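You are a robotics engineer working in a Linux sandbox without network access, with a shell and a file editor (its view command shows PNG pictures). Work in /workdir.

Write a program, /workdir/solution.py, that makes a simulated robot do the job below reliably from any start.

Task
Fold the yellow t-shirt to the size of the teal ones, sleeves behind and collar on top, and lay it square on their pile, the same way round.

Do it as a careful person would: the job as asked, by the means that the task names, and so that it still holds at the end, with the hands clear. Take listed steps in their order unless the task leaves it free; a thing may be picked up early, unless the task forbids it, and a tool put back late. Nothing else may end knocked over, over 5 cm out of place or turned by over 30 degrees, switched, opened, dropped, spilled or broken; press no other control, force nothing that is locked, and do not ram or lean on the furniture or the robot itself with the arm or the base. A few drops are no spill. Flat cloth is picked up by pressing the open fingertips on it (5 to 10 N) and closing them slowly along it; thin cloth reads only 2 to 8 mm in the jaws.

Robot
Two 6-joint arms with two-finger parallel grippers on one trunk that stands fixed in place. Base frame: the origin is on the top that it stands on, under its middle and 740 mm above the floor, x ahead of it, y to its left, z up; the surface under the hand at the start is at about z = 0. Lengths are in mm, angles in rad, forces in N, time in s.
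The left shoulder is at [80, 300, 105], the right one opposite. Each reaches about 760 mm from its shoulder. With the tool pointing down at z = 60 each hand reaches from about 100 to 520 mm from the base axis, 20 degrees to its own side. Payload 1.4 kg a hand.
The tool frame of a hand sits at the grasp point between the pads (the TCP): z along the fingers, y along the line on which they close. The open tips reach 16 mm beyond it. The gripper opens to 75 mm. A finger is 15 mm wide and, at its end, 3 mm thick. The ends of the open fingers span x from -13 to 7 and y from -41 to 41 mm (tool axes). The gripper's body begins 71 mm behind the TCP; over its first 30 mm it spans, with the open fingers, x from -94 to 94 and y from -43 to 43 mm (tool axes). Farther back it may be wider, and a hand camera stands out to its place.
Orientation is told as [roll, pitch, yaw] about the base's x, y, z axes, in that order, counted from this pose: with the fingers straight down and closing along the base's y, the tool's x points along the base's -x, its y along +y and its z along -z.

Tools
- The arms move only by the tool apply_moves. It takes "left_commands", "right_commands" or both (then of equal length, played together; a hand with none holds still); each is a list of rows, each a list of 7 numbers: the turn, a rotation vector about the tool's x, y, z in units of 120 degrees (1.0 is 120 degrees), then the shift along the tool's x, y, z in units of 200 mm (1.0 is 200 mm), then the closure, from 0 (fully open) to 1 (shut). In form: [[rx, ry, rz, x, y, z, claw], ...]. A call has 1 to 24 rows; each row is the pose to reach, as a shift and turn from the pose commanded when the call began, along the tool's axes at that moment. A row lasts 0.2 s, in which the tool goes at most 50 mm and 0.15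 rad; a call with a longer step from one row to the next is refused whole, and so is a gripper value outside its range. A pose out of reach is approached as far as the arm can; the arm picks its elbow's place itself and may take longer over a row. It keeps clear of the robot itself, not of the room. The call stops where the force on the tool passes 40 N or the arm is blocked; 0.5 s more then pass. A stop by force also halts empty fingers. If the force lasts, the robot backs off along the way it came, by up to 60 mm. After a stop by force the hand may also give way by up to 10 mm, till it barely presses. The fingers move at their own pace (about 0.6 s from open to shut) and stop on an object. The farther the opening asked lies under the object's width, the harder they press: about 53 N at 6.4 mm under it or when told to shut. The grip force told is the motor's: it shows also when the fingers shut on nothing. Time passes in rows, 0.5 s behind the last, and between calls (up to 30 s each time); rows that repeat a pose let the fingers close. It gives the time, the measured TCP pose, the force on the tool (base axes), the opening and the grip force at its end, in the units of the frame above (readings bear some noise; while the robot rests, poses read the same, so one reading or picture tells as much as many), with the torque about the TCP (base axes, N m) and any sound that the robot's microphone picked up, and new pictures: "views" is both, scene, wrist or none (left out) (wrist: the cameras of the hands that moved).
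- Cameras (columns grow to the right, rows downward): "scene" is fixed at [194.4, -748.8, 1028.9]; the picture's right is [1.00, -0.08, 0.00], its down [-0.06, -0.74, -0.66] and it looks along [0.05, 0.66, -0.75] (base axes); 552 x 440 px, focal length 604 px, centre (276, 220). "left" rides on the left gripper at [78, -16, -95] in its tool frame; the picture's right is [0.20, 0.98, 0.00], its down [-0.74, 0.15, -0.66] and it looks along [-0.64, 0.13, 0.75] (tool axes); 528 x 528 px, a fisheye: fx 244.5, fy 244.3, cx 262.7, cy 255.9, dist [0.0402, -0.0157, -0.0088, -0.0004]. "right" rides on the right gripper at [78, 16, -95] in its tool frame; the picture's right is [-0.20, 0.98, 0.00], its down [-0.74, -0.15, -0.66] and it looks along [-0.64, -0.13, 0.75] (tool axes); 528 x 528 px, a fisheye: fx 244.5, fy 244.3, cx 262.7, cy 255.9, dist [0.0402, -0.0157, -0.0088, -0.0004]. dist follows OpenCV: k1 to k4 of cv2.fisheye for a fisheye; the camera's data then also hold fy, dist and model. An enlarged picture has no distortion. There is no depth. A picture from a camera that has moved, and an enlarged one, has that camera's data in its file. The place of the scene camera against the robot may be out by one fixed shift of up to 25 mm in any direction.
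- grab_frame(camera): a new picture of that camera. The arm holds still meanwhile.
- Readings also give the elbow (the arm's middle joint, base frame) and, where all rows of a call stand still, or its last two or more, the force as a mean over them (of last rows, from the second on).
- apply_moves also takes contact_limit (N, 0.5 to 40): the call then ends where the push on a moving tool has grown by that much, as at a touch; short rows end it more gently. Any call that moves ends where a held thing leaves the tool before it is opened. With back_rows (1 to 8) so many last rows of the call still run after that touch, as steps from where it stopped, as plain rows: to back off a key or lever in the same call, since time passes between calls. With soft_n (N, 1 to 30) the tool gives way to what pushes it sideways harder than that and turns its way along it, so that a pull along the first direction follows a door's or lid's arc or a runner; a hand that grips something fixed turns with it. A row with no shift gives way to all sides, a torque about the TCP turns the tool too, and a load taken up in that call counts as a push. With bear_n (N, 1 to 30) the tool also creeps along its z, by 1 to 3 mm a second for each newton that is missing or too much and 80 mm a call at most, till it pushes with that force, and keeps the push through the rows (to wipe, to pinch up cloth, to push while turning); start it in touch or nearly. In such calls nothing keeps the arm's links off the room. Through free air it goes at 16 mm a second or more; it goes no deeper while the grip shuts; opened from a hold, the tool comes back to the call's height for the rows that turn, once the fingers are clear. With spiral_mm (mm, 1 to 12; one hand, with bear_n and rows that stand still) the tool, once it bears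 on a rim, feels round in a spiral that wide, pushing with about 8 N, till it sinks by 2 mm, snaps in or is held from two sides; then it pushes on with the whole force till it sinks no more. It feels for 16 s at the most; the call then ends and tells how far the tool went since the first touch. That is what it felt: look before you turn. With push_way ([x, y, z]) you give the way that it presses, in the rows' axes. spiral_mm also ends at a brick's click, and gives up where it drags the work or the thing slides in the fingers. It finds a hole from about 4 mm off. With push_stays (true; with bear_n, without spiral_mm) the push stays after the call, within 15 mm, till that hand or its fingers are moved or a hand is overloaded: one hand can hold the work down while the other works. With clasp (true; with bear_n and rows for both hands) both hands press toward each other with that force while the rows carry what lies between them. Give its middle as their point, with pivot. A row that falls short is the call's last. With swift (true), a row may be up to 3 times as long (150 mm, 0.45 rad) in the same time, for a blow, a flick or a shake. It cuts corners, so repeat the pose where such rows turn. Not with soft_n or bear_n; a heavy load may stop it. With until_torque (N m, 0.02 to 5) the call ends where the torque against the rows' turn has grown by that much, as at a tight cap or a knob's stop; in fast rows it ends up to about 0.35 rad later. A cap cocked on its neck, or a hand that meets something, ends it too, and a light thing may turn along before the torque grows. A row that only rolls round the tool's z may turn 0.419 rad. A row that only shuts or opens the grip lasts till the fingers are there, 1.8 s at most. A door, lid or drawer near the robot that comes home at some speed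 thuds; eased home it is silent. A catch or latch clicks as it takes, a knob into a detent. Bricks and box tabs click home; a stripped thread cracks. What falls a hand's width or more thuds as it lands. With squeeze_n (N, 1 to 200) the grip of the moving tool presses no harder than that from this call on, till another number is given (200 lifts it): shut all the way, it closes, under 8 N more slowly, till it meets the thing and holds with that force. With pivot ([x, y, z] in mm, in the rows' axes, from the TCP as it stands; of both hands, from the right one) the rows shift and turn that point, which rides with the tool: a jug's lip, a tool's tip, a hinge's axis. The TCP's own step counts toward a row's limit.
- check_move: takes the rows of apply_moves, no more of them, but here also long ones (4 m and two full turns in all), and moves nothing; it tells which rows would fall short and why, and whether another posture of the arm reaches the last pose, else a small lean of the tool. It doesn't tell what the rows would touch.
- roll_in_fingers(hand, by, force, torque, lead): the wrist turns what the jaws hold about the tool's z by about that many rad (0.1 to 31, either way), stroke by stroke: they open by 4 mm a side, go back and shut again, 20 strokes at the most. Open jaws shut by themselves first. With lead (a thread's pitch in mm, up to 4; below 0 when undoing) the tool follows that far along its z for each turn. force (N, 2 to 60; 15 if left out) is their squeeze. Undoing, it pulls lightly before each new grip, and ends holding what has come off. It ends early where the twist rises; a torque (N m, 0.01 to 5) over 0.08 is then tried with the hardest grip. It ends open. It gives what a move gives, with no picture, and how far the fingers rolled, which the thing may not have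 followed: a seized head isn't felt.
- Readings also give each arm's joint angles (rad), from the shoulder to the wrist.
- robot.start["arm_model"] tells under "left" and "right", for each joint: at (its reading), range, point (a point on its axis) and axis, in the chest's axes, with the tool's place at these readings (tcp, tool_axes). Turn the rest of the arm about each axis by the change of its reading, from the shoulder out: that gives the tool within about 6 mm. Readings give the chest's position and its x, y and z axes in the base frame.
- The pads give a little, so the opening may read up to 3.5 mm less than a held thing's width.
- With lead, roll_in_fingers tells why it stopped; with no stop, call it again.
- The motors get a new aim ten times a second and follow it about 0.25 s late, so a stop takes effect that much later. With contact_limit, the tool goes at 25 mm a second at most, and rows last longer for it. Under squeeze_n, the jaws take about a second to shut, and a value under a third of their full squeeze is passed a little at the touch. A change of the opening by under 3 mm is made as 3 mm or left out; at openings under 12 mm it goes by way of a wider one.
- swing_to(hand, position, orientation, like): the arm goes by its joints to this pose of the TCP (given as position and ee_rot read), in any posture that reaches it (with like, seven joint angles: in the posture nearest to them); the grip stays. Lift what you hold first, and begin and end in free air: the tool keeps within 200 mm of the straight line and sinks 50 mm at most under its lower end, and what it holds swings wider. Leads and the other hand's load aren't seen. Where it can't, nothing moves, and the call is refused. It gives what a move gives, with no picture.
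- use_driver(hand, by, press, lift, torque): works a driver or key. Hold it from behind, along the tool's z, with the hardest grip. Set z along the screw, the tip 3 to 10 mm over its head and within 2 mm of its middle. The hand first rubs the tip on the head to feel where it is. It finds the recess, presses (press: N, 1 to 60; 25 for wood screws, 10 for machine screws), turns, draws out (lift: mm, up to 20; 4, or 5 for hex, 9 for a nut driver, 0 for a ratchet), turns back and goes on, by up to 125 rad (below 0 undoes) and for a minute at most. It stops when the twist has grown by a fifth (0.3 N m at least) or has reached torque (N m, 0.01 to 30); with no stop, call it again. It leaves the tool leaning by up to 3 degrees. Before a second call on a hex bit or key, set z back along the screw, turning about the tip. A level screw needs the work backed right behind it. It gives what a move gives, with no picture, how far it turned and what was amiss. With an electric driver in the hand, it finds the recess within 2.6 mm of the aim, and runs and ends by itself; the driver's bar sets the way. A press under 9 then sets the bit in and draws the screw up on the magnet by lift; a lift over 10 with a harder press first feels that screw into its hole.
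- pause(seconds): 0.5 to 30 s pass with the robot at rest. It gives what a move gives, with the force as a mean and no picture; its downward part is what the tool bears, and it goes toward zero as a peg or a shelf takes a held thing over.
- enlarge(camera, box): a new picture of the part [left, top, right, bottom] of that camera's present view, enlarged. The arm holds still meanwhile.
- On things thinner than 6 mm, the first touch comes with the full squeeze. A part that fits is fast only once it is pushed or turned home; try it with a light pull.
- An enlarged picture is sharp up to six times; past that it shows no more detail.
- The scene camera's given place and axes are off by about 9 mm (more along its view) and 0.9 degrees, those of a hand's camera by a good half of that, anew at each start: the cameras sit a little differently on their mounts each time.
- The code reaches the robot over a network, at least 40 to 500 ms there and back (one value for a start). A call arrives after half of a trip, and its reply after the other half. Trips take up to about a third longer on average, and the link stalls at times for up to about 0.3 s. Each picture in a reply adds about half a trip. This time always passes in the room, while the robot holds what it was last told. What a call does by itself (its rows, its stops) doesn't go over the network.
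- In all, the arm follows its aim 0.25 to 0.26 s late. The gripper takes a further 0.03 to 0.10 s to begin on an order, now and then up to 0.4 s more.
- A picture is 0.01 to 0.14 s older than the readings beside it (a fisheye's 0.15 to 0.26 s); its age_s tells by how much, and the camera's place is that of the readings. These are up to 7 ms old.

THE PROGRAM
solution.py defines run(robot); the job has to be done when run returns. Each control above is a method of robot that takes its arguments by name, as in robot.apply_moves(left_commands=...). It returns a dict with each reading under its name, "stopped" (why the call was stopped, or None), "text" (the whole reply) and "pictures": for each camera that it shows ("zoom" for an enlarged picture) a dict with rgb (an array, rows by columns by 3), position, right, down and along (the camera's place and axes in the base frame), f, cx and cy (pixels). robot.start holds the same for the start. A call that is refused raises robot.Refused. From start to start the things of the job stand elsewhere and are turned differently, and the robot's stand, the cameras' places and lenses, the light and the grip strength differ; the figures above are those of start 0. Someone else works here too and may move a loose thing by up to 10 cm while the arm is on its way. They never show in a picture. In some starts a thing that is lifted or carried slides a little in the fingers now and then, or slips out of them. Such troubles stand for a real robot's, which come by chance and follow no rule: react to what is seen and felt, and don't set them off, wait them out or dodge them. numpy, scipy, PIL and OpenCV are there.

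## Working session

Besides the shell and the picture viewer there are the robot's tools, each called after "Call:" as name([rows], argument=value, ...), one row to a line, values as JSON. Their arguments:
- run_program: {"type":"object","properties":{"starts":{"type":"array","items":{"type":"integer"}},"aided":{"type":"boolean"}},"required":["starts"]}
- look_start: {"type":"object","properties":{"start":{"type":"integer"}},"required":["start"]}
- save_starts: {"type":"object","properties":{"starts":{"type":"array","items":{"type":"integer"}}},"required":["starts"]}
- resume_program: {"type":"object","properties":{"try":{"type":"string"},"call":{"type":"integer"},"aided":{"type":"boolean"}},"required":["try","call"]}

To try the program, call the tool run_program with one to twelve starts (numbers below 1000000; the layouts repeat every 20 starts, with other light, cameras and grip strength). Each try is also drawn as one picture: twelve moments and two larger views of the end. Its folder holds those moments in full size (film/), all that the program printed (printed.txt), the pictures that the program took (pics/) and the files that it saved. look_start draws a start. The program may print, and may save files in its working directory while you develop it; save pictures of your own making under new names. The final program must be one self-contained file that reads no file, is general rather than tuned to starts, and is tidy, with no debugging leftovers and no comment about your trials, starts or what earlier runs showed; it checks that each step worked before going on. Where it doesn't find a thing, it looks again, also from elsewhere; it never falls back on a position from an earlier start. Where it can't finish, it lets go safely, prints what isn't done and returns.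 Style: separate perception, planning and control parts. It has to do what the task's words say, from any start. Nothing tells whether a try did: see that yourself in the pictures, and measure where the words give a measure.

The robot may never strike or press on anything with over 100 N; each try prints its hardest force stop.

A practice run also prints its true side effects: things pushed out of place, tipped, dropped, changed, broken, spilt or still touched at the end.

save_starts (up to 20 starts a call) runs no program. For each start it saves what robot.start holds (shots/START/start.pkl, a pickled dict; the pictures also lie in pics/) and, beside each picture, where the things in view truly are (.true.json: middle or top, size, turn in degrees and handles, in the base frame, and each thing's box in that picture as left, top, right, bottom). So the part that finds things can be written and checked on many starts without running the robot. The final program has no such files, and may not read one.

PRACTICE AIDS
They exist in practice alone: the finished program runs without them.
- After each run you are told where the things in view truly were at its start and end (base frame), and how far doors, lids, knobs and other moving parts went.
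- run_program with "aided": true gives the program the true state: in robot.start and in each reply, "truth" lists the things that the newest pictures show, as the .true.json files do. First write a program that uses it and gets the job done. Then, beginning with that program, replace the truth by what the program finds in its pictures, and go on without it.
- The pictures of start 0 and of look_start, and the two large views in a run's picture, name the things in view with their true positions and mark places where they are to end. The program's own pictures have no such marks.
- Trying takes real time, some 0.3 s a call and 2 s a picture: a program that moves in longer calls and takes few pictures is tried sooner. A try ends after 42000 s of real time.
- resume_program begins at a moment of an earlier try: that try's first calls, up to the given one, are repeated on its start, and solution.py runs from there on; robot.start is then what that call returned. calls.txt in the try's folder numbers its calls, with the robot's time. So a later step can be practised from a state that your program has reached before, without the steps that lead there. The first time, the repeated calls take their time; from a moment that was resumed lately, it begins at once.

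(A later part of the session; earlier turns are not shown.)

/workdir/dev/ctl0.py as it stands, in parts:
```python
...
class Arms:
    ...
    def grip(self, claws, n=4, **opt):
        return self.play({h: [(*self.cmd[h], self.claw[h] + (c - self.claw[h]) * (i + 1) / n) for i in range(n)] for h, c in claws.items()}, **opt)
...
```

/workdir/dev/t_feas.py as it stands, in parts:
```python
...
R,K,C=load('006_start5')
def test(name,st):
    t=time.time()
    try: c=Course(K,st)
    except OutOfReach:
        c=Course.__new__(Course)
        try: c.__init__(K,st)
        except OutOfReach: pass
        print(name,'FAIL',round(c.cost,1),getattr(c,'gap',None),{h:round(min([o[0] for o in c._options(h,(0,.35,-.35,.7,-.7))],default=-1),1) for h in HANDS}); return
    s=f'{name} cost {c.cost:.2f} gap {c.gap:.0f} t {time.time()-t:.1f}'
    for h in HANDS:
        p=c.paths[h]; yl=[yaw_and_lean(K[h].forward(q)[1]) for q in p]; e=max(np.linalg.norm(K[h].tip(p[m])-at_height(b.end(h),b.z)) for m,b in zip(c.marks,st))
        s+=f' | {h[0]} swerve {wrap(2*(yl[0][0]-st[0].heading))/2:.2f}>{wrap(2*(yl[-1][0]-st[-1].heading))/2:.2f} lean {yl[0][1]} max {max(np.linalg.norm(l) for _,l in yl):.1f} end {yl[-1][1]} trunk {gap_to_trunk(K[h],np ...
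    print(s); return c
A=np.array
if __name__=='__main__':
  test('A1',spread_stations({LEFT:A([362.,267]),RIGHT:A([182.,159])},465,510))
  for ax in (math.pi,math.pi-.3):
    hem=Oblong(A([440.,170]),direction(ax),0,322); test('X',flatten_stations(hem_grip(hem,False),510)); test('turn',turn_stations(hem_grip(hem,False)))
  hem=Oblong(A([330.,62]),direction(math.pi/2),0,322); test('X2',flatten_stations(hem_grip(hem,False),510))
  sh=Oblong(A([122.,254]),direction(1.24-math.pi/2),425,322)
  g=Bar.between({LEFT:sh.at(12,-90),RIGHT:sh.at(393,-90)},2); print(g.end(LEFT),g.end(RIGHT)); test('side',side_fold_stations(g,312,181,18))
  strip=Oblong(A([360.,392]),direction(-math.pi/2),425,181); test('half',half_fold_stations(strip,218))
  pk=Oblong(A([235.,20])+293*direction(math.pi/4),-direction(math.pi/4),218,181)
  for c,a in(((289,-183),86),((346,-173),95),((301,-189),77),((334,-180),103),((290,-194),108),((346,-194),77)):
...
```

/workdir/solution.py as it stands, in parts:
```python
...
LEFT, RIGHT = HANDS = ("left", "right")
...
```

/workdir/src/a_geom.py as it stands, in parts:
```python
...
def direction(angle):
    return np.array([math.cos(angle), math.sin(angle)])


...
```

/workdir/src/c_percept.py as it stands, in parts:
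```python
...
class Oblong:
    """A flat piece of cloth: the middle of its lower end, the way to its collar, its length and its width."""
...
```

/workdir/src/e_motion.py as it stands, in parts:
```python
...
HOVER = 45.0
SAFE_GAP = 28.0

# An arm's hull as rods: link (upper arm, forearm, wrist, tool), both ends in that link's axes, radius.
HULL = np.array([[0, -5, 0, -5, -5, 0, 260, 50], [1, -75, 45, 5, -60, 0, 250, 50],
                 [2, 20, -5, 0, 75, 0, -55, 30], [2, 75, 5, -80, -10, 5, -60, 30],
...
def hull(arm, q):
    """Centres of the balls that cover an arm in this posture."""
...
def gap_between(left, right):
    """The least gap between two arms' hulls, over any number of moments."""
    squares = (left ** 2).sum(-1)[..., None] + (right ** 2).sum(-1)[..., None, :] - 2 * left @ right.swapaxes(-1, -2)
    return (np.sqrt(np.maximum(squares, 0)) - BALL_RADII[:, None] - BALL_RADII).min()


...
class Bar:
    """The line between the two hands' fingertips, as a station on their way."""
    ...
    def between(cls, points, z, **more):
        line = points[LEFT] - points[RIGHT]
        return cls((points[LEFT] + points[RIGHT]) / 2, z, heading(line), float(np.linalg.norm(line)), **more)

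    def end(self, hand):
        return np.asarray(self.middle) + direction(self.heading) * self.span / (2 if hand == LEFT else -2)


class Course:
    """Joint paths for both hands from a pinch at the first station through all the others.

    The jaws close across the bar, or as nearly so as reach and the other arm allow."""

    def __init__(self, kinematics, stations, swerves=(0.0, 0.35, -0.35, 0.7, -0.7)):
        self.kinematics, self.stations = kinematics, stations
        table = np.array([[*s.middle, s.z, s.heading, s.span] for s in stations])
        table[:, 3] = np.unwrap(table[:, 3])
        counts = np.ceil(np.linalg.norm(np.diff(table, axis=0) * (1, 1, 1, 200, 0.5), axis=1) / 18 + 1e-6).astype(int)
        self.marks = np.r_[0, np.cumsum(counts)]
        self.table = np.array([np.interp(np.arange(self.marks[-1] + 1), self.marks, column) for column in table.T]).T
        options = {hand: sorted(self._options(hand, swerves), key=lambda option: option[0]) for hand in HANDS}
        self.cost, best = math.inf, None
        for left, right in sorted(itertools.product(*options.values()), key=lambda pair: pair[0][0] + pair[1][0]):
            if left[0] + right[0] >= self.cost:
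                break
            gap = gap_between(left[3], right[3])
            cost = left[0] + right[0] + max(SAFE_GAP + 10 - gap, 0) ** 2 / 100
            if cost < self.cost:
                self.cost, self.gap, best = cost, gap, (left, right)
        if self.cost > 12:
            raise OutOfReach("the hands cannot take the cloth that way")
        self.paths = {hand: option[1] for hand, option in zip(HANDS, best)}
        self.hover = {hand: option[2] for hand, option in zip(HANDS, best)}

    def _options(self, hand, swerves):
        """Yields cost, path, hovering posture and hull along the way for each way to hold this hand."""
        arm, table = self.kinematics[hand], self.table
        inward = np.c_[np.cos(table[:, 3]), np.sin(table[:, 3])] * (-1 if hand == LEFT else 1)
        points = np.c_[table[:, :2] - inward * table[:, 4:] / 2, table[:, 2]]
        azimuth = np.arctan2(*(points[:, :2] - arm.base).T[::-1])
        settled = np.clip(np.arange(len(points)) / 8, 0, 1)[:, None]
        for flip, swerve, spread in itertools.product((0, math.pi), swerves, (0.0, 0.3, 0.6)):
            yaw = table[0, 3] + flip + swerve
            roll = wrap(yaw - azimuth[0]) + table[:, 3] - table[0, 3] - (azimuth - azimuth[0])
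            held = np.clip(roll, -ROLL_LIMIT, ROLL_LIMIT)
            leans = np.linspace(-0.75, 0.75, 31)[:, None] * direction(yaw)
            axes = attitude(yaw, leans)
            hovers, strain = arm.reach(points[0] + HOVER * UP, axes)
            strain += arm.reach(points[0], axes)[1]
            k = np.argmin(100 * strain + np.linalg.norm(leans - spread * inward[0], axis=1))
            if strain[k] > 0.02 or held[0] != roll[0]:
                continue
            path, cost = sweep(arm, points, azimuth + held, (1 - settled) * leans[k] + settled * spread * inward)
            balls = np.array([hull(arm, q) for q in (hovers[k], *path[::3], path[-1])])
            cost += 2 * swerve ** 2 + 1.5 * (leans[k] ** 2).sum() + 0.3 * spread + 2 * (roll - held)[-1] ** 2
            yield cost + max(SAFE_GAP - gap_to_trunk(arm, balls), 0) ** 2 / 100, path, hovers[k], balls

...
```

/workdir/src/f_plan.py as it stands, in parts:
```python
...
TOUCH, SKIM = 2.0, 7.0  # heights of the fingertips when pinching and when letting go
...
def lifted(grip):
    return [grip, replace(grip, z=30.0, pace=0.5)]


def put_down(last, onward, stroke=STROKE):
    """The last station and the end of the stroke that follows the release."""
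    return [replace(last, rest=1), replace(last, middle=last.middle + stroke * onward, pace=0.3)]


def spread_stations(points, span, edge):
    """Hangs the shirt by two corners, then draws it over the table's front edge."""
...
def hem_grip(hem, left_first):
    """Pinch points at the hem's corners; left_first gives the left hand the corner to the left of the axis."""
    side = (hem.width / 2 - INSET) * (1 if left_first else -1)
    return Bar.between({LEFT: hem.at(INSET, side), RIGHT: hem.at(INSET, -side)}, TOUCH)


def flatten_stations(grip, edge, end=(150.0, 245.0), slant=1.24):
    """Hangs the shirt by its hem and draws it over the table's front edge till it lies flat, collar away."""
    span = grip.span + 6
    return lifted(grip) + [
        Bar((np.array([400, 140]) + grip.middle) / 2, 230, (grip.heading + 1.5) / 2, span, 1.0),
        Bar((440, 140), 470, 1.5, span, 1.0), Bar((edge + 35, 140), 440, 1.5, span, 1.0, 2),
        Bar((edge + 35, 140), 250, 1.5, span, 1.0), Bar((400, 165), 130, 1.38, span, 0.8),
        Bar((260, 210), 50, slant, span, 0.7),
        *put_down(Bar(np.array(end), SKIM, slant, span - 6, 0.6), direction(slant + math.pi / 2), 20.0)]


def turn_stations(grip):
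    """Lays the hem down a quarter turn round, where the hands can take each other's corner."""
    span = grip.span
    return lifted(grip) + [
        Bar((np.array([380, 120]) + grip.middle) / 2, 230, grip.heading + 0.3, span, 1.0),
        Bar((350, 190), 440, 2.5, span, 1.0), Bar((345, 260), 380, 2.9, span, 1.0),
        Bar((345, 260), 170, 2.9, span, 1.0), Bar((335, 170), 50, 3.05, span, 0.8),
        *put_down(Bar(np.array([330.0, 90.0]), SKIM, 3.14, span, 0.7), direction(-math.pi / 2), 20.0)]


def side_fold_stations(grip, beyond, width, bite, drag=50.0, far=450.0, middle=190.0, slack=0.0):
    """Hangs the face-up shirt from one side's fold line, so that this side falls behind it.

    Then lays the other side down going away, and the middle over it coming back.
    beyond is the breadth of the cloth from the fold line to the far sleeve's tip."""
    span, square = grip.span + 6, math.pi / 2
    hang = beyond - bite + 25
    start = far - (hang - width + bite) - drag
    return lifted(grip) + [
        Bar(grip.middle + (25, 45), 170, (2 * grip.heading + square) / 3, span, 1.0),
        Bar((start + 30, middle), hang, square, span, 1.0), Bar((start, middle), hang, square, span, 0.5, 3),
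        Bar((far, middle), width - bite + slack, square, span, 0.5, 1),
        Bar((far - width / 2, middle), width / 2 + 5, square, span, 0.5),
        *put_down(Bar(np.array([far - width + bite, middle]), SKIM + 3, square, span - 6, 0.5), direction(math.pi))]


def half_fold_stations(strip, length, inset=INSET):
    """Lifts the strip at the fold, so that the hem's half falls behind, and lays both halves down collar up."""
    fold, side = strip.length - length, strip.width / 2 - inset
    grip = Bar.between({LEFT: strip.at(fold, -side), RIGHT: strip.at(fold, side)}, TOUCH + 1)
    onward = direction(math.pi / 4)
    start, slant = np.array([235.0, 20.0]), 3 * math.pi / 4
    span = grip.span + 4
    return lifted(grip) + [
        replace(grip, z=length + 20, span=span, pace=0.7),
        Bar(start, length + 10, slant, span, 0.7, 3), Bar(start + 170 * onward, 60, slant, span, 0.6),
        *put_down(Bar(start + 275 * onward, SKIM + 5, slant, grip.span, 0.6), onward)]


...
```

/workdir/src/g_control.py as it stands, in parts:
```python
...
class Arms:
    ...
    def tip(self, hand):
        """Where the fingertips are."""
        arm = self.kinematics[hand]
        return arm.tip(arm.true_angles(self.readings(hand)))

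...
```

```bash
cd /workdir; python3 - <<'E'
s=open('src/e_motion.py').read()
s=s.replace("def __init__(self, kinematics, stations, swerves=(0.0, 0.35, -0.35, 0.7, -0.7)):","def __init__(self, kinematics, stations, swerves=EITHER_WAY):")
s=s.replace("    The jaws close across the bar, or as nearly so as reach and the other arm allow.","    The jaws close across the bar, or turned from that by as small a swerve as reach and the other arm allow.")
s=s.replace("itertools.product((0, math.pi), swerves, (0.0, 0.3, 0.6)):\n            yaw = table[0, 3] + flip + swerve","itertools.product((0, math.pi), swerves, (0.0, 0.3, 0.6)):\n            yaw = table[0, 3] + flip + (swerve if hand == LEFT else -swerve)")
s=s.replace("SAFE_GAP = 28.0\n","SAFE_GAP = 28.0\nEITHER_WAY = (0.0, 0.3, -0.3, 0.6, -0.6)\nTOWARD_CORNERS = (0.0, -0.25, 0.3, 0.6, 0.9)\n")
open('src/e_motion.py','w').write(s)
s=open('src/f_plan.py').read()
s=s.replace("end=(150.0, 245.0)","end=(166.0, 240.0)")
i=s.index('def side_fold_stations'); j=s.index('def half_fold_stations')
s=s[:i]+'''def side_fold_stations(grip, beyond, width, bite, drag=50.0, slack=0.0, pace=0.5):
    """Hangs the face-up shirt from one side's fold line, so that this side falls behind it.

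    Then lays the other side down going away, and the middle over it coming back.
    beyond is the breadth of the cloth from the fold line to the far sleeve's tip."""
    span, slant = grip.span + 6, 1.24
    away, hang = direction(slant - math.pi / 2), beyond - bite + 25
    far = np.array([340.0, 195.0]) + width / 2 * away
    start = far - (hang - width + bite + drag) * away
    return lifted(grip) + [
        Bar(grip.middle + (15, 55), 170, (2 * grip.heading + slant) / 3, span, 1.0),
        Bar(start + 30 * away, hang, slant, span, 1.0), Bar(start, hang, slant, span, 0.5, 3),
        Bar(far, width - bite + slack, slant, span, pace, 1),
        Bar(far - width / 2 * away, width / 2 + 5, slant, span, pace),
        *put_down(Bar(far - (width - bite) * away, SKIM + 3, slant, span - 6, pace), -away)]


'''+s[j:]
i=s.index('def turn_stations'); j=s.index('def side_fold_stations')
s=s[:i]+'''def turn_stations(grip):
    """Lays the hem down a quarter turn round, where the hands can take each other's corner."""
    span = grip.span
    return lifted(grip) + [
        Bar((np.array([400, 120]) + grip.middle) / 2, 230, grip.heading - 0.3, span, 1.0),
        Bar((370, 30), 440, 0.5, span, 1.0), Bar((360, 0), 380, 0.3, span, 1.0),
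        Bar((360, 0), 190, 0.3, span, 1.0), Bar((345, 60), 70, 0.15, span, 0.8),
        *put_down(Bar(np.array([335.0, 140.0]), SKIM, 0.05, span, 0.7), direction(math.pi / 2), 20.0)]


'''+s[j:]
open('src/f_plan.py','w').write(s)
s=open('dev/t_feas.py').read()
s=s.replace("def test(name,st):","def test(name,st,sw=EITHER_WAY):").replace("Course(K,st)","Course(K,st,sw)").replace("__init__(K,st)","__init__(K,st,sw)").replace("(0,.35,-.35,.7,-.7)","sw")
s=s.replace("    print(s); return c","    g=[gap_between(hull(K[LEFT],a),hull(K[RIGHT],b)) for a,b in zip(*c.paths.values())]; s+=f' mingap at {np.argmin(g)}/{list(c.marks)}'.replace('np.int64','') if min(g)<30 else ''\n    print(s); return c")
s=s[:s.index("if __name__")]+'''if __name__=='__main__':
  test('A1',spread_stations({LEFT:A([362.,267]),RIGHT:A([182.,159])},465,510))
  for ax in (math.pi,math.pi-.3):
    hem=Oblong(A([440.,170]),direction(ax),0,322); test('X',flatten_stations(hem_grip(hem,False),510),TOWARD_CORNERS); test('turn',turn_stations(hem_grip(hem,False)),TOWARD_CORNERS)
  hem=Oblong(A([334.,168]),direction(0.05-math.pi/2),0,322); test('X2',flatten_stations(hem_grip(hem,False),510),TOWARD_CORNERS)
  sh=Oblong(A([138.,250]),direction(1.24-math.pi/2),425,322)
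  g=Bar.between({LEFT:sh.at(12,-90),RIGHT:sh.at(393,-90)},2); print(g.end(LEFT),g.end(RIGHT)); test('side',side_fold_stations(g,312,181,18))
  strip=Oblong(A([340.,195])+202*direction(1.24),-direction(1.24),425,181); print([strip.at(a,b).round() for a in (0,425) for b in (-90,90)]); test('half',half_fold_stations(strip,218))
'''
open('dev/t_feas.py','w').write(s)
E
cd dev; python3 t_feas.py
```

```text
A1 cost 0.87 gap 39 t 0.2 | l swerve 0.00>0.00 lean [-0.  0.] max 0.8 end [0. 0.] trunk 93 err 0 | r swerve 0.30>0.30 lean [0.37 0.41] max 1.0 end [0.07 0.6 ] trunk 38 err 0
X cost 1.81 gap 63 t 0.2 | l swerve -0.00>0.00 lean [-0. -0.] max 1.2 end [0. 0.] trunk 65 err 0 | r swerve -0.90>-0.90 lean [0.16 0.12] max 1.4 end [-0.  0.] trunk 38 err 0
turn cost 2.89 gap 31 t 0.3 | l swerve 0.30>0.30 lean [-0. -0.] max 1.2 end [-0.  0.] trunk 264 err 0 | r swerve -0.90>-0.68 lean [0.27 0.22] max 1.0 end [0.63 0.15] trunk 32 err 0
X cost 1.76 gap 63 t 0.2 | l swerve 0.00>0.00 lean [-0. -0.] max 1.2 end [0. 0.] trunk 65 err 0 | r swerve -0.90>-0.90 lean [0.09 0.04] max 1.4 end [-0.  0.] trunk 38 err 0
turn cost 2.78 gap 31 t 0.3 | l swerve 0.00>0.00 lean [-0.06 -0.19] max 1.2 end [-0.01 -0.11] trunk 311 err 0 | r swerve -0.90>-0.68 lean [0.33 0.13] max 1.0 end [0.63 0.15] trunk 32 err 0
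X2 FAIL inf None {'left': np.float64(0.3), 'right': -1}
[120.12 160.98] [480.46  37.23]
side cost 8.35 gap 131 t 0.1 | l swerve 0.60>0.60 lean [-0.  0.] max 0.7 end [-0. -0.] trunk -3 err 0 | r swerve 0.60>1.22 lean [0.4  0.12] max 0.6 end [-0. -0.] trunk 47 err 0
[array([320., 415.]), array([491., 357.]), array([182.,  13.]), array([353., -45.])]
half cost 4.93 gap 21 t 0.1 | l swerve 0.00>0.00 lean [ 0.47 -0.16] max 0.6 end [ 0.42 -0.42] trunk 30 err 0 | r swerve 0.60>0.60 lean [0.64 0.19] max 0.9 end [0.3  0.77] trunk 164 err 0 mingap at 0/[(0), (2), (14), (27), (41), (48), (50)]
```

```bash
cd /workdir; ls; ls src dev runs; wc -l src/*.py dev/*.py
```

```text
dev
pics
runs
shots
solution.py
src
src_old1
start0
dev:
ba.py
build.py
cam0.py
ctl0.py
e1.py
e2.py
e3.py
e4.py
f3.py
fake.py
kin.py
logbot.py
mont.py
rv.py
t_cal.py
t_cal2.py
t_cal3.py
t_cal4.py
t_cal5.py
t_cal6.py
t_cal7.py
t_cal8.py
t_cal9.py
t_col.py
t_col2.py
t_col3.py
t_design.py
t_feas.py
t_kin.py
t_look.py
t_look2.py
t_look3.py
t_o.py
t_o2.py
t_ov.py
t_reach.py
t_tips.py
t_v.py
t_z.py

runs:
002_start1
003_start0
004_start8
005_start0
005_start1
005_start10
005_start16
005_start19
005_start8
006_start0
006_start1
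006_start10
006_start13
006_start15
006_start17
006_start2
006_start3
006_start4
006_start5
006_start8
006_start9
007_start0
007_start1
007_start10
007_start2
007_start3
007_start5
007_start8
007_start9

src:
a_geom.py
b_calib.py
c_percept.py
e_motion.py
f_plan.py
g_control.py
h_skills.py
   220 src/a_geom.py
   259 src/b_calib.py
   159 src/c_percept.py
   175 src/e_motion.py
   100 src/f_plan.py
   112 src/g_control.py
    95 src/h_skills.py
   106 dev/ba.py
     4 dev/build.py
    29 dev/cam0.py
   107 dev/ctl0.py
    14 dev/e1.py
    25 dev/e2.py
    92 dev/e3.py
    31 dev/e4.py
    12 dev/f3.py
    45 dev/fake.py
    87 dev/kin.py
    49 dev/logbot.py
    11 dev/mont.py
    36 dev/rv.py
    11 dev/t_cal.py
    18 dev/t_cal2.py
    25 dev/t_cal3.py
    29 dev/t_cal4.py
    38 dev/t_cal5.py
    13 dev/t_cal6.py
    29 dev/t_cal7.py
    36 dev/t_cal8.py
    15 dev/t_cal9.py
    20 dev/t_col.py
    26 dev/t_col2.py
    20 dev/t_col3.py
    55 dev/t_design.py
    26 dev/t_feas.py
    23 dev/t_kin.py
    24 dev/t_look.py
    20 dev/t_look2.py
    22 dev/t_look3.py
    17 dev/t_o.py
    12 dev/t_o2.py
     6 dev/t_ov.py
    15 dev/t_reach.py
    22 dev/t_tips.py
    21 dev/t_v.py
    12 dev/t_z.py
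  2323 total
```

```bash
cd /workdir; cat src/a_geom.py src/e_motion.py
```

```text
"""Folds a crumpled t-shirt with two arms and lays it on a pile of folded ones.

Lengths are in mm, angles in rad, in the robot's base frame; the table top is z = 0.
"""
import copy
import itertools
import math
from dataclasses import dataclass, replace

import cv2
import numpy as np
from scipy.ndimage import gaussian_filter1d, map_coordinates, minimum_filter1d
from scipy.optimize import least_squares
from scipy.spatial.transform import Rotation

LEFT, RIGHT = HANDS = ("left", "right")
DOWN = np.diag([-1.0, 1.0, -1.0])
UP = np.array([0.0, 0.0, 1.0])
FINGER_TIP = np.array([0.0, 0.0, 16.0])
CAMERA_SPOT = np.array([78.0, 0.0, -95.0])
JOINTS = [0, 1, 3, 4, 5, 6]
FULL_OPENING = 75.0


class Trouble(Exception):
    """A step did not work out; the text says which."""


class OutOfReach(Trouble):
    """The arms cannot do what was planned."""


# --------------------------------------------------------------------------------------
# Geometry
# --------------------------------------------------------------------------------------

def wrap(angle):
    return (angle + math.pi) % (2 * math.pi) - math.pi


def unit(v):
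    v = np.asarray(v, float)
    return v / (np.linalg.norm(v, axis=-1, keepdims=True) + 1e-12)


def heading(v):
    return math.atan2(v[1], v[0])


def direction(angle):
    return np.array([math.cos(angle), math.sin(angle)])


def across(v):
    """The plane vector turned a quarter turn counter-clockwise."""
    v = np.asarray(v, float)
    return np.stack([-v[..., 1], v[..., 0]], -1)


def at_height(p, z):
    return np.array([p[0], p[1], z], float)


def about(axis, angle):
    """Rotation about the coordinate axis 0, 1 or 2."""
    c, s = math.cos(angle), math.sin(angle)
    i, j = (axis + 1) % 3, (axis + 2) % 3
    R = np.eye(3)
    R[i, i], R[i, j], R[j, i], R[j, j] = c, -s, s, c
    return R


def turned(rotvec):
    return Rotation.from_rotvec(rotvec).as_matrix()


def from_rpy(rpy):
    return Rotation.from_euler("xyz", rpy).as_matrix() @ DOWN


def to_rpy(R):
    return Rotation.from_matrix(R @ DOWN).as_euler("xyz")


def attitude(yaw, lean):
    """Tool axes: turned by yaw about the vertical, then leaned so the fingers point along the plane vector lean."""
    yaw, lean = np.asarray(yaw, float), np.asarray(lean, float)
    shape = np.broadcast_shapes(yaw.shape, lean.shape[:-1])
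    yaw, lean = np.broadcast_to(yaw, shape).ravel(), np.broadcast_to(lean, shape + (2,)).reshape(-1, 2)
    zero = np.zeros_like(yaw)
    R = turned(np.c_[lean[:, 1], -lean[:, 0], zero]) @ turned(np.c_[zero, zero, yaw]) @ DOWN
    return R.reshape(shape + (3, 3))


def yaw_and_lean(R):
    lean = unit(R[:2, 2]) * math.acos(np.clip(-R[2, 2], -1, 1))
    upright = turned([-lean[1], lean[0], 0.0]) @ R @ DOWN
    return heading(upright[:2, 0]), lean


class Kinematics:
    """Closed-form model of one arm, with its measures taken from the robot's own arm model.

    As built it is the model behind the readings; amended with calibrated errors it tells where the arm truly is."""

    JOINT_STIFFNESS = np.array([80.0, 80.0, 80.0, 10.0, 10.0, 10.0])  # N m / rad
    FLEX = np.radians([0.0, -0.18, 0.27, 0.68, 0.18, 0.72])  # unread bending for each N m of the arm's weight
    SLACK = np.radians([0.0, 0.5, -0.58, 0.64, 0.12, 0.0])  # unread play, taken up by that weight
    SHOULDER_SETBACK = 8.8

    def __init__(self, model, chest):
        points = np.array(model["point"])[JOINTS] + chest
        at = np.array(model["at"])[JOINTS]
        tool = np.array(model["tool_axes"]).T
        self.limits = np.array(model["range"])[JOINTS]
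        self.side = -math.copysign(1.0, model["axis"][0][2])
        self.foot, self.tilt = at_height(points[0], 0.0), np.eye(3)
        self.shoulder_r = np.linalg.norm(points[1, :2] - points[0, :2])
        self.shoulder_z = points[1, 2]
        self.upper = np.linalg.norm(points[2] - points[1])
        fore = points[3] - points[2]
        self.fore = np.linalg.norm(fore)
        self.fore_bend = math.atan2(np.linalg.norm(fore[:2]), fore[2]) - at[1] - at[2]
        self.neck = (points[4] - points[3]) @ tool[:, 2]
        self.hand = tool.T @ (np.array(model["tcp"]) + chest - points[3] - self.neck * tool[:, 2])
        self.hand[1] = 0.0
        self.offset = np.zeros(6)  # true joint angles less their readings
        self.nominal = copy.copy(self)

    def amend(self, errors):
        """errors: six joint offsets, the foot's shift, and its tilt about x and y."""
        self.offset = errors[:6]
        self.foot = self.nominal.foot + errors[6:9]
        self.tilt = about(0, errors[9]) @ about(1, errors[10])
        self.shoulder_r = self.nominal.shoulder_r - self.SHOULDER_SETBACK

    @property
    def base(self):
        return self.foot[:2]

    def chain(self, q):
        """Shoulder, elbow, forearm's end, wrist centre, TCP and the tool's axes."""
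        turn = self.tilt @ about(2, -self.side * q[0])
        out, up = turn[:, 0], turn[:, 2]
        shoulder = self.foot + self.shoulder_z * up + self.shoulder_r * out
        elbow = shoulder + self.upper * (math.sin(q[1]) * out + math.cos(q[1]) * up)
        slope = q[1] + q[2] + self.fore_bend
        knuckle = elbow + self.fore * (math.sin(slope) * out + math.cos(slope) * up)
        frame = turn @ about(1, q[1] + q[2] + q[3] - math.pi)
        wrist = knuckle - self.neck * frame[:, 2]
        R = frame @ about(0, self.side * (q[4] - math.pi / 2)) @ about(2, self.side * q[5]) @ DOWN
        return shoulder, elbow, knuckle, wrist, wrist + R @ self.hand, R

    def forward(self, q):
        return self.chain(q)[4:]

    def tip(self, q):
        p, R = self.forward(q)
        return p + R @ FINGER_TIP

    def sag(self, q):
        """How far the arm's own weight turns each joint without its reading showing it."""
        def energy(angles):
            _, elbow, knuckle, wrist, _, R = self.nominal.chain(angles)
            return 9.81e-3 * (0.95 * elbow + 0.45 * knuckle + 1.2 * wrist + R @ (7.0, 0.0, 56.0))[2]

        level = energy(q)
        torque = np.array([level - energy(q + 1e-4 * e) for e in np.eye(6)]) / 1e-4
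        return self.FLEX * torque + self.SLACK * np.tanh(torque / 0.1)

    def true_angles(self, readings):
        return readings + self.offset + self.sag(readings)

    def readings_for(self, q):
        return q - self.offset - self.sag(q - self.offset)

    def inverse(self, p, R):
        """Joint angles for any array of TCP poses; the elbow stays straight where the pose is too far."""
        w = (np.asarray(p) - R @ self.hand - self.foot) @ self.tilt
        azimuth = np.arctan2(w[..., 1], w[..., 0])
        c, s = np.cos(azimuth)[..., None], np.sin(azimuth)[..., None]
        M = self.tilt.T @ R @ DOWN
        out, side = c * M[..., 0, :] + s * M[..., 1, :], c * M[..., 1, :] - s * M[..., 0, :]
        tilt = np.arcsin(np.clip(-side[..., 2], -1, 1))
        pitch = np.arctan2(out[..., 2], M[..., 2, 2])
        pitch = np.where(pitch > 1.5, pitch - 2 * math.pi, pitch)
        roll = np.arctan2(side[..., 0], side[..., 1])
        r = np.hypot(w[..., 0], w[..., 1]) + self.neck * np.sin(pitch) - self.shoulder_r
        z = w[..., 2] + self.neck * np.cos(pitch) - self.shoulder_z
        cosine = (r * r + z * z - self.upper ** 2 - self.fore ** 2) / (2 * self.upper * self.fore)
        bend = np.arccos(np.clip(cosine, -1, 1))
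        lift = np.arctan2(r, z) - np.arctan2(self.fore * np.sin(bend), self.upper + self.fore * np.cos(bend))
        elbow = bend - self.fore_bend
        return np.stack([-self.side * azimuth, lift, elbow, pitch + math.pi - lift - elbow,
                         self.side * tilt + math.pi / 2, self.side * roll], -1)

    def reach(self, tip, R):
        """Joint angles that put the fingertips there, and how far that is from being easy to reach (0: it is)."""
        p = np.asarray(tip) - R @ FINGER_TIP
        q = self.inverse(p, R)
        low, high = self.limits[:, 0] + 0.06, self.limits[:, 1] - 0.06
        low[1], low[2], high[2] = -0.85, 0.55, 2.7
        read = q - self.offset
        strain = (np.maximum(low - read, 0) + np.maximum(read - high, 0)).sum(-1)
        stretch = np.linalg.norm(p - R @ self.hand - self.foot - self.shoulder_z * UP, axis=-1)
        strain += np.maximum(stretch - self.upper - self.fore - self.neck, 0) / 100
        camera = p + R @ CAMERA_SPOT
        strain += np.maximum(38 - camera[..., 2], 0) / 100
        return q, strain

    def give(self, q, force):
        """The joints' deflection under a force at the fingertips."""
        tip = self.tip(q)
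        jacobian = np.array([self.tip(q + 1e-4 * e) - tip for e in np.eye(6)]) / 1e-4 / 1000
        return jacobian @ force / self.JOINT_STIFFNESS

    def azimuth(self, p):
        return heading(np.asarray(p)[:2] - self.base)


# --------------------------------------------------------------------------------------
# Planning: arm paths
# --------------------------------------------------------------------------------------

ROLL_LIMIT = 1.95
HOVER = 45.0
SAFE_GAP = 28.0
EITHER_WAY = (0.0, 0.3, -0.3, 0.6, -0.6)
TOWARD_CORNERS = (0.0, -0.25, 0.3, 0.6, 0.9)

# An arm's hull as rods: link (upper arm, forearm, wrist, tool), both ends in that link's axes, radius.
HULL = np.array([[0, -5, 0, -5, -5, 0, 260, 50], [1, -75, 45, 5, -60, 0, 250, 50],
                 [2, 20, -5, 0, 75, 0, -55, 30], [2, 75, 5, -80, -10, 5, -60, 30],
                 [3, -35, -25, -140, -95, 0, -110, 6], [3, -100, 25, -60, 85, -35, -110, 5],
                 [3, 95, -5, -105, 55, -10, -160, 4], [3, -10, 10, 20, -60, -5, -100, 5],
                 [3, -90, -45, -65, -15, 55, -65, 7], [3, -15, -50, -70, 0, -20, 16, 5],
                 [3, 5, 40, -60, -5, 30, 16, 4]])
BALLS = np.linspace(HULL[:, 1:4], HULL[:, 4:7], 5, axis=1).reshape(-1, 3)
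BALL_LINKS, BALL_RADII = np.repeat(HULL[:, 0], 5), np.repeat(HULL[:, 7], 5)


def hull(arm, q):
    """Centres of the balls that cover an arm in this posture."""
    shoulder, elbow, knuckle, _, tcp, tool = arm.chain(q)
    turn = about(2, -arm.side * q[0])
    pitches = np.cumsum(q[1:4]) - (0, 0, math.pi)
    axes = np.array([turn @ about(1, pitch) for pitch in pitches] + [tool]) * (1, arm.side, 1)
    return np.array([shoulder, elbow, knuckle, tcp])[BALL_LINKS] + np.einsum("nij,nj->ni", axes[BALL_LINKS], BALLS)


def gap_between(left, right):
    """The least gap between two arms' hulls, over any number of moments."""
    squares = (left ** 2).sum(-1)[..., None] + (right ** 2).sum(-1)[..., None, :] - 2 * left @ right.swapaxes(-1, -2)
    return (np.sqrt(np.maximum(squares, 0)) - BALL_RADII[:, None] - BALL_RADII).min()


def gap_to_trunk(arm, balls):
    """The least gap of the wrist and hand to the trunk's pole and to the arm's own shoulder."""
    outer, radii = balls[..., BALL_LINKS > 1, :], BALL_RADII[BALL_LINKS > 1]
    pole = np.linalg.norm(outer[..., :2], axis=-1) - 35
    shoulder = np.hypot(np.linalg.norm(outer[..., :2] - arm.base, axis=-1), np.maximum(outer[..., 2] - 200, 0)) - 40
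    return (np.minimum(pole, shoulder) - radii).min()


def free_pose(arm, point, yaw):
    """Joint angles for a point in free air, with the least lean that reaches it."""
    azimuth = arm.azimuth(point)
    leans = np.arange(0.0, 2.2, 0.04)
    yaw = azimuth + np.clip(wrap(yaw - azimuth), -ROLL_LIMIT, ROLL_LIMIT)
    q, strain = arm.reach(point, attitude(yaw, leans[:, None] * direction(azimuth)))
    return q[np.argmin(100 * strain + leans)]


def sweep(arm, points, yaws, leans):
    """Joint path through dense points. The tool keeps the given leans, but for what reach demands on top.

    Also returns the path's cost."""
    radial = unit(points[:, :2] - arm.base)
    extra = 0.06 * np.arange(-12, 37)
    cost = 100 * arm.reach(points[:, None], attitude(yaws[:, None], leans[:, None] + extra[:, None] * radial[:, None]))[1]
    cost += 0.04 * np.abs(extra) * (1 + 20 * (points[:, 2:] < points[-1, 2] + 15))
    change = 10 * (extra[:, None] - extra) ** 2
    total, back = 1e6 * np.abs(extra), []
    for row in cost[1:]:
        options = total + change
        back.append(options.argmin(1))
        total = options.min(1) + row
    chosen = [total.argmin()]
    for step in reversed(back):
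        chosen.append(step[chosen[-1]])
    smooth = np.convolve(np.pad(extra[chosen[::-1]], 1, "edge"), np.ones(3) / 3, "valid")
    path, strain = arm.reach(points, attitude(yaws, leans + smooth[:, None] * radial))
    return path, 0.02 * total.min() + 100 * max(strain.max() - 0.03, 0)


@dataclass
class Bar:
    """The line between the two hands' fingertips, as a station on their way."""
    middle: np.ndarray
    z: float
    heading: float  # from the right hand to the left
    span: float
    pace: float = 0.8  # on the way here
    rest: int = 0  # rows to wait here

    @classmethod
    def between(cls, points, z, **more):
        line = points[LEFT] - points[RIGHT]
        return cls((points[LEFT] + points[RIGHT]) / 2, z, heading(line), float(np.linalg.norm(line)), **more)

    def end(self, hand):
        return np.asarray(self.middle) + direction(self.heading) * self.span / (2 if hand == LEFT else -2)


class Course:
    """Joint paths for both hands from a pinch at the first station through all the others.

    The jaws close across the bar, or turned from that by as small a swerve as reach and the other arm allow."""

    def __init__(self, kinematics, stations, swerves=EITHER_WAY):
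        self.kinematics, self.stations = kinematics, stations
        table = np.array([[*s.middle, s.z, s.heading, s.span] for s in stations])
        table[:, 3] = np.unwrap(table[:, 3])
        counts = np.ceil(np.linalg.norm(np.diff(table, axis=0) * (1, 1, 1, 200, 0.5), axis=1) / 18 + 1e-6).astype(int)
        self.marks = np.r_[0, np.cumsum(counts)]
        self.table = np.array([np.interp(np.arange(self.marks[-1] + 1), self.marks, column) for column in table.T]).T
        options = {hand: sorted(self._options(hand, swerves), key=lambda option: option[0]) for hand in HANDS}
        self.cost, best = math.inf, None
        for left, right in sorted(itertools.product(*options.values()), key=lambda pair: pair[0][0] + pair[1][0]):
            if left[0] + right[0] >= self.cost:
                break
            gap = gap_between(left[3], right[3])
            cost = left[0] + right[0] + max(SAFE_GAP + 10 - gap, 0) ** 2 / 100
            if cost < self.cost:
                self.cost, self.gap, best = cost, gap, (left, right)
        if self.cost > 12:
            raise OutOfReach("the hands cannot take the cloth that way")
        self.paths = {hand: option[1] for hand, option in zip(HANDS, best)}
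        self.hover = {hand: option[2] for hand, option in zip(HANDS, best)}

    def _options(self, hand, swerves):
        """Yields cost, path, hovering posture and hull along the way for each way to hold this hand."""
        arm, table = self.kinematics[hand], self.table
        inward = np.c_[np.cos(table[:, 3]), np.sin(table[:, 3])] * (-1 if hand == LEFT else 1)
        points = np.c_[table[:, :2] - inward * table[:, 4:] / 2, table[:, 2]]
        azimuth = np.arctan2(*(points[:, :2] - arm.base).T[::-1])
        settled = np.clip(np.arange(len(points)) / 8, 0, 1)[:, None]
        for flip, swerve, spread in itertools.product((0, math.pi), swerves, (0.0, 0.3, 0.6)):
            yaw = table[0, 3] + flip + (swerve if hand == LEFT else -swerve)
            roll = wrap(yaw - azimuth[0]) + table[:, 3] - table[0, 3] - (azimuth - azimuth[0])
            held = np.clip(roll, -ROLL_LIMIT, ROLL_LIMIT)
            leans = np.linspace(-0.75, 0.75, 31)[:, None] * direction(yaw)
            axes = attitude(yaw, leans)
            hovers, strain = arm.reach(points[0] + HOVER * UP, axes)
            strain += arm.reach(points[0], axes)[1]
            k = np.argmin(100 * strain + np.linalg.norm(leans - spread * inward[0], axis=1))
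            if strain[k] > 0.02 or held[0] != roll[0]:
                continue
            path, cost = sweep(arm, points, azimuth + held, (1 - settled) * leans[k] + settled * spread * inward)
            balls = np.array([hull(arm, q) for q in (hovers[k], *path[::3], path[-1])])
            cost += 2 * swerve ** 2 + 1.5 * (leans[k] ** 2).sum() + 0.3 * spread + 2 * (roll - held)[-1] ** 2
            yield cost + max(SAFE_GAP - gap_to_trunk(arm, balls), 0) ** 2 / 100, path, hovers[k], balls

    def leg(self, k):
        """The paths from station k - 1 to station k."""
        return {hand: path[self.marks[k - 1] + 1:self.marks[k] + 1] for hand, path in self.paths.items()}


def free_way(kinematics, starts, goals, park):
    """Postures to pass, along straight lines in joint space, so that the arms keep clear and the hands stay high."""
    def margin(way):
        hulls, lowest = {}, math.inf
        for hand, arm in kinematics.items():
            stops = [posture[hand] for posture in (starts, *way)]
            path = np.vstack([np.linspace(a, b, 12) for a, b in zip(stops, stops[1:])])
            hulls[hand] = np.array([hull(arm, q) for q in path])
            heights = hulls[hand][:, BALL_LINKS == 3, 2].min(1)
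            lowest = min(lowest, heights.min() - min(heights[0], heights[-1], 90) + SAFE_GAP + 10,
                         gap_to_trunk(arm, hulls[hand]) + 10)
        return min(lowest, gap_between(hulls[LEFT], hulls[RIGHT]))

    ways = [[goals]]
    for first, second in (HANDS, HANDS[::-1]):
        ways.append([{first: goals[first], second: starts[second]}, goals])
    for first, second in (HANDS, HANDS[::-1]):
        aside = {first: starts[first], second: park}
        ways.append([aside, {first: goals[first], second: park}, goals])
    margins = []
    for way in ways:
        margins.append(margin(way))
        if margins[-1] > SAFE_GAP - 5:
            break
    return ways[int(np.argmax(margins))]
```

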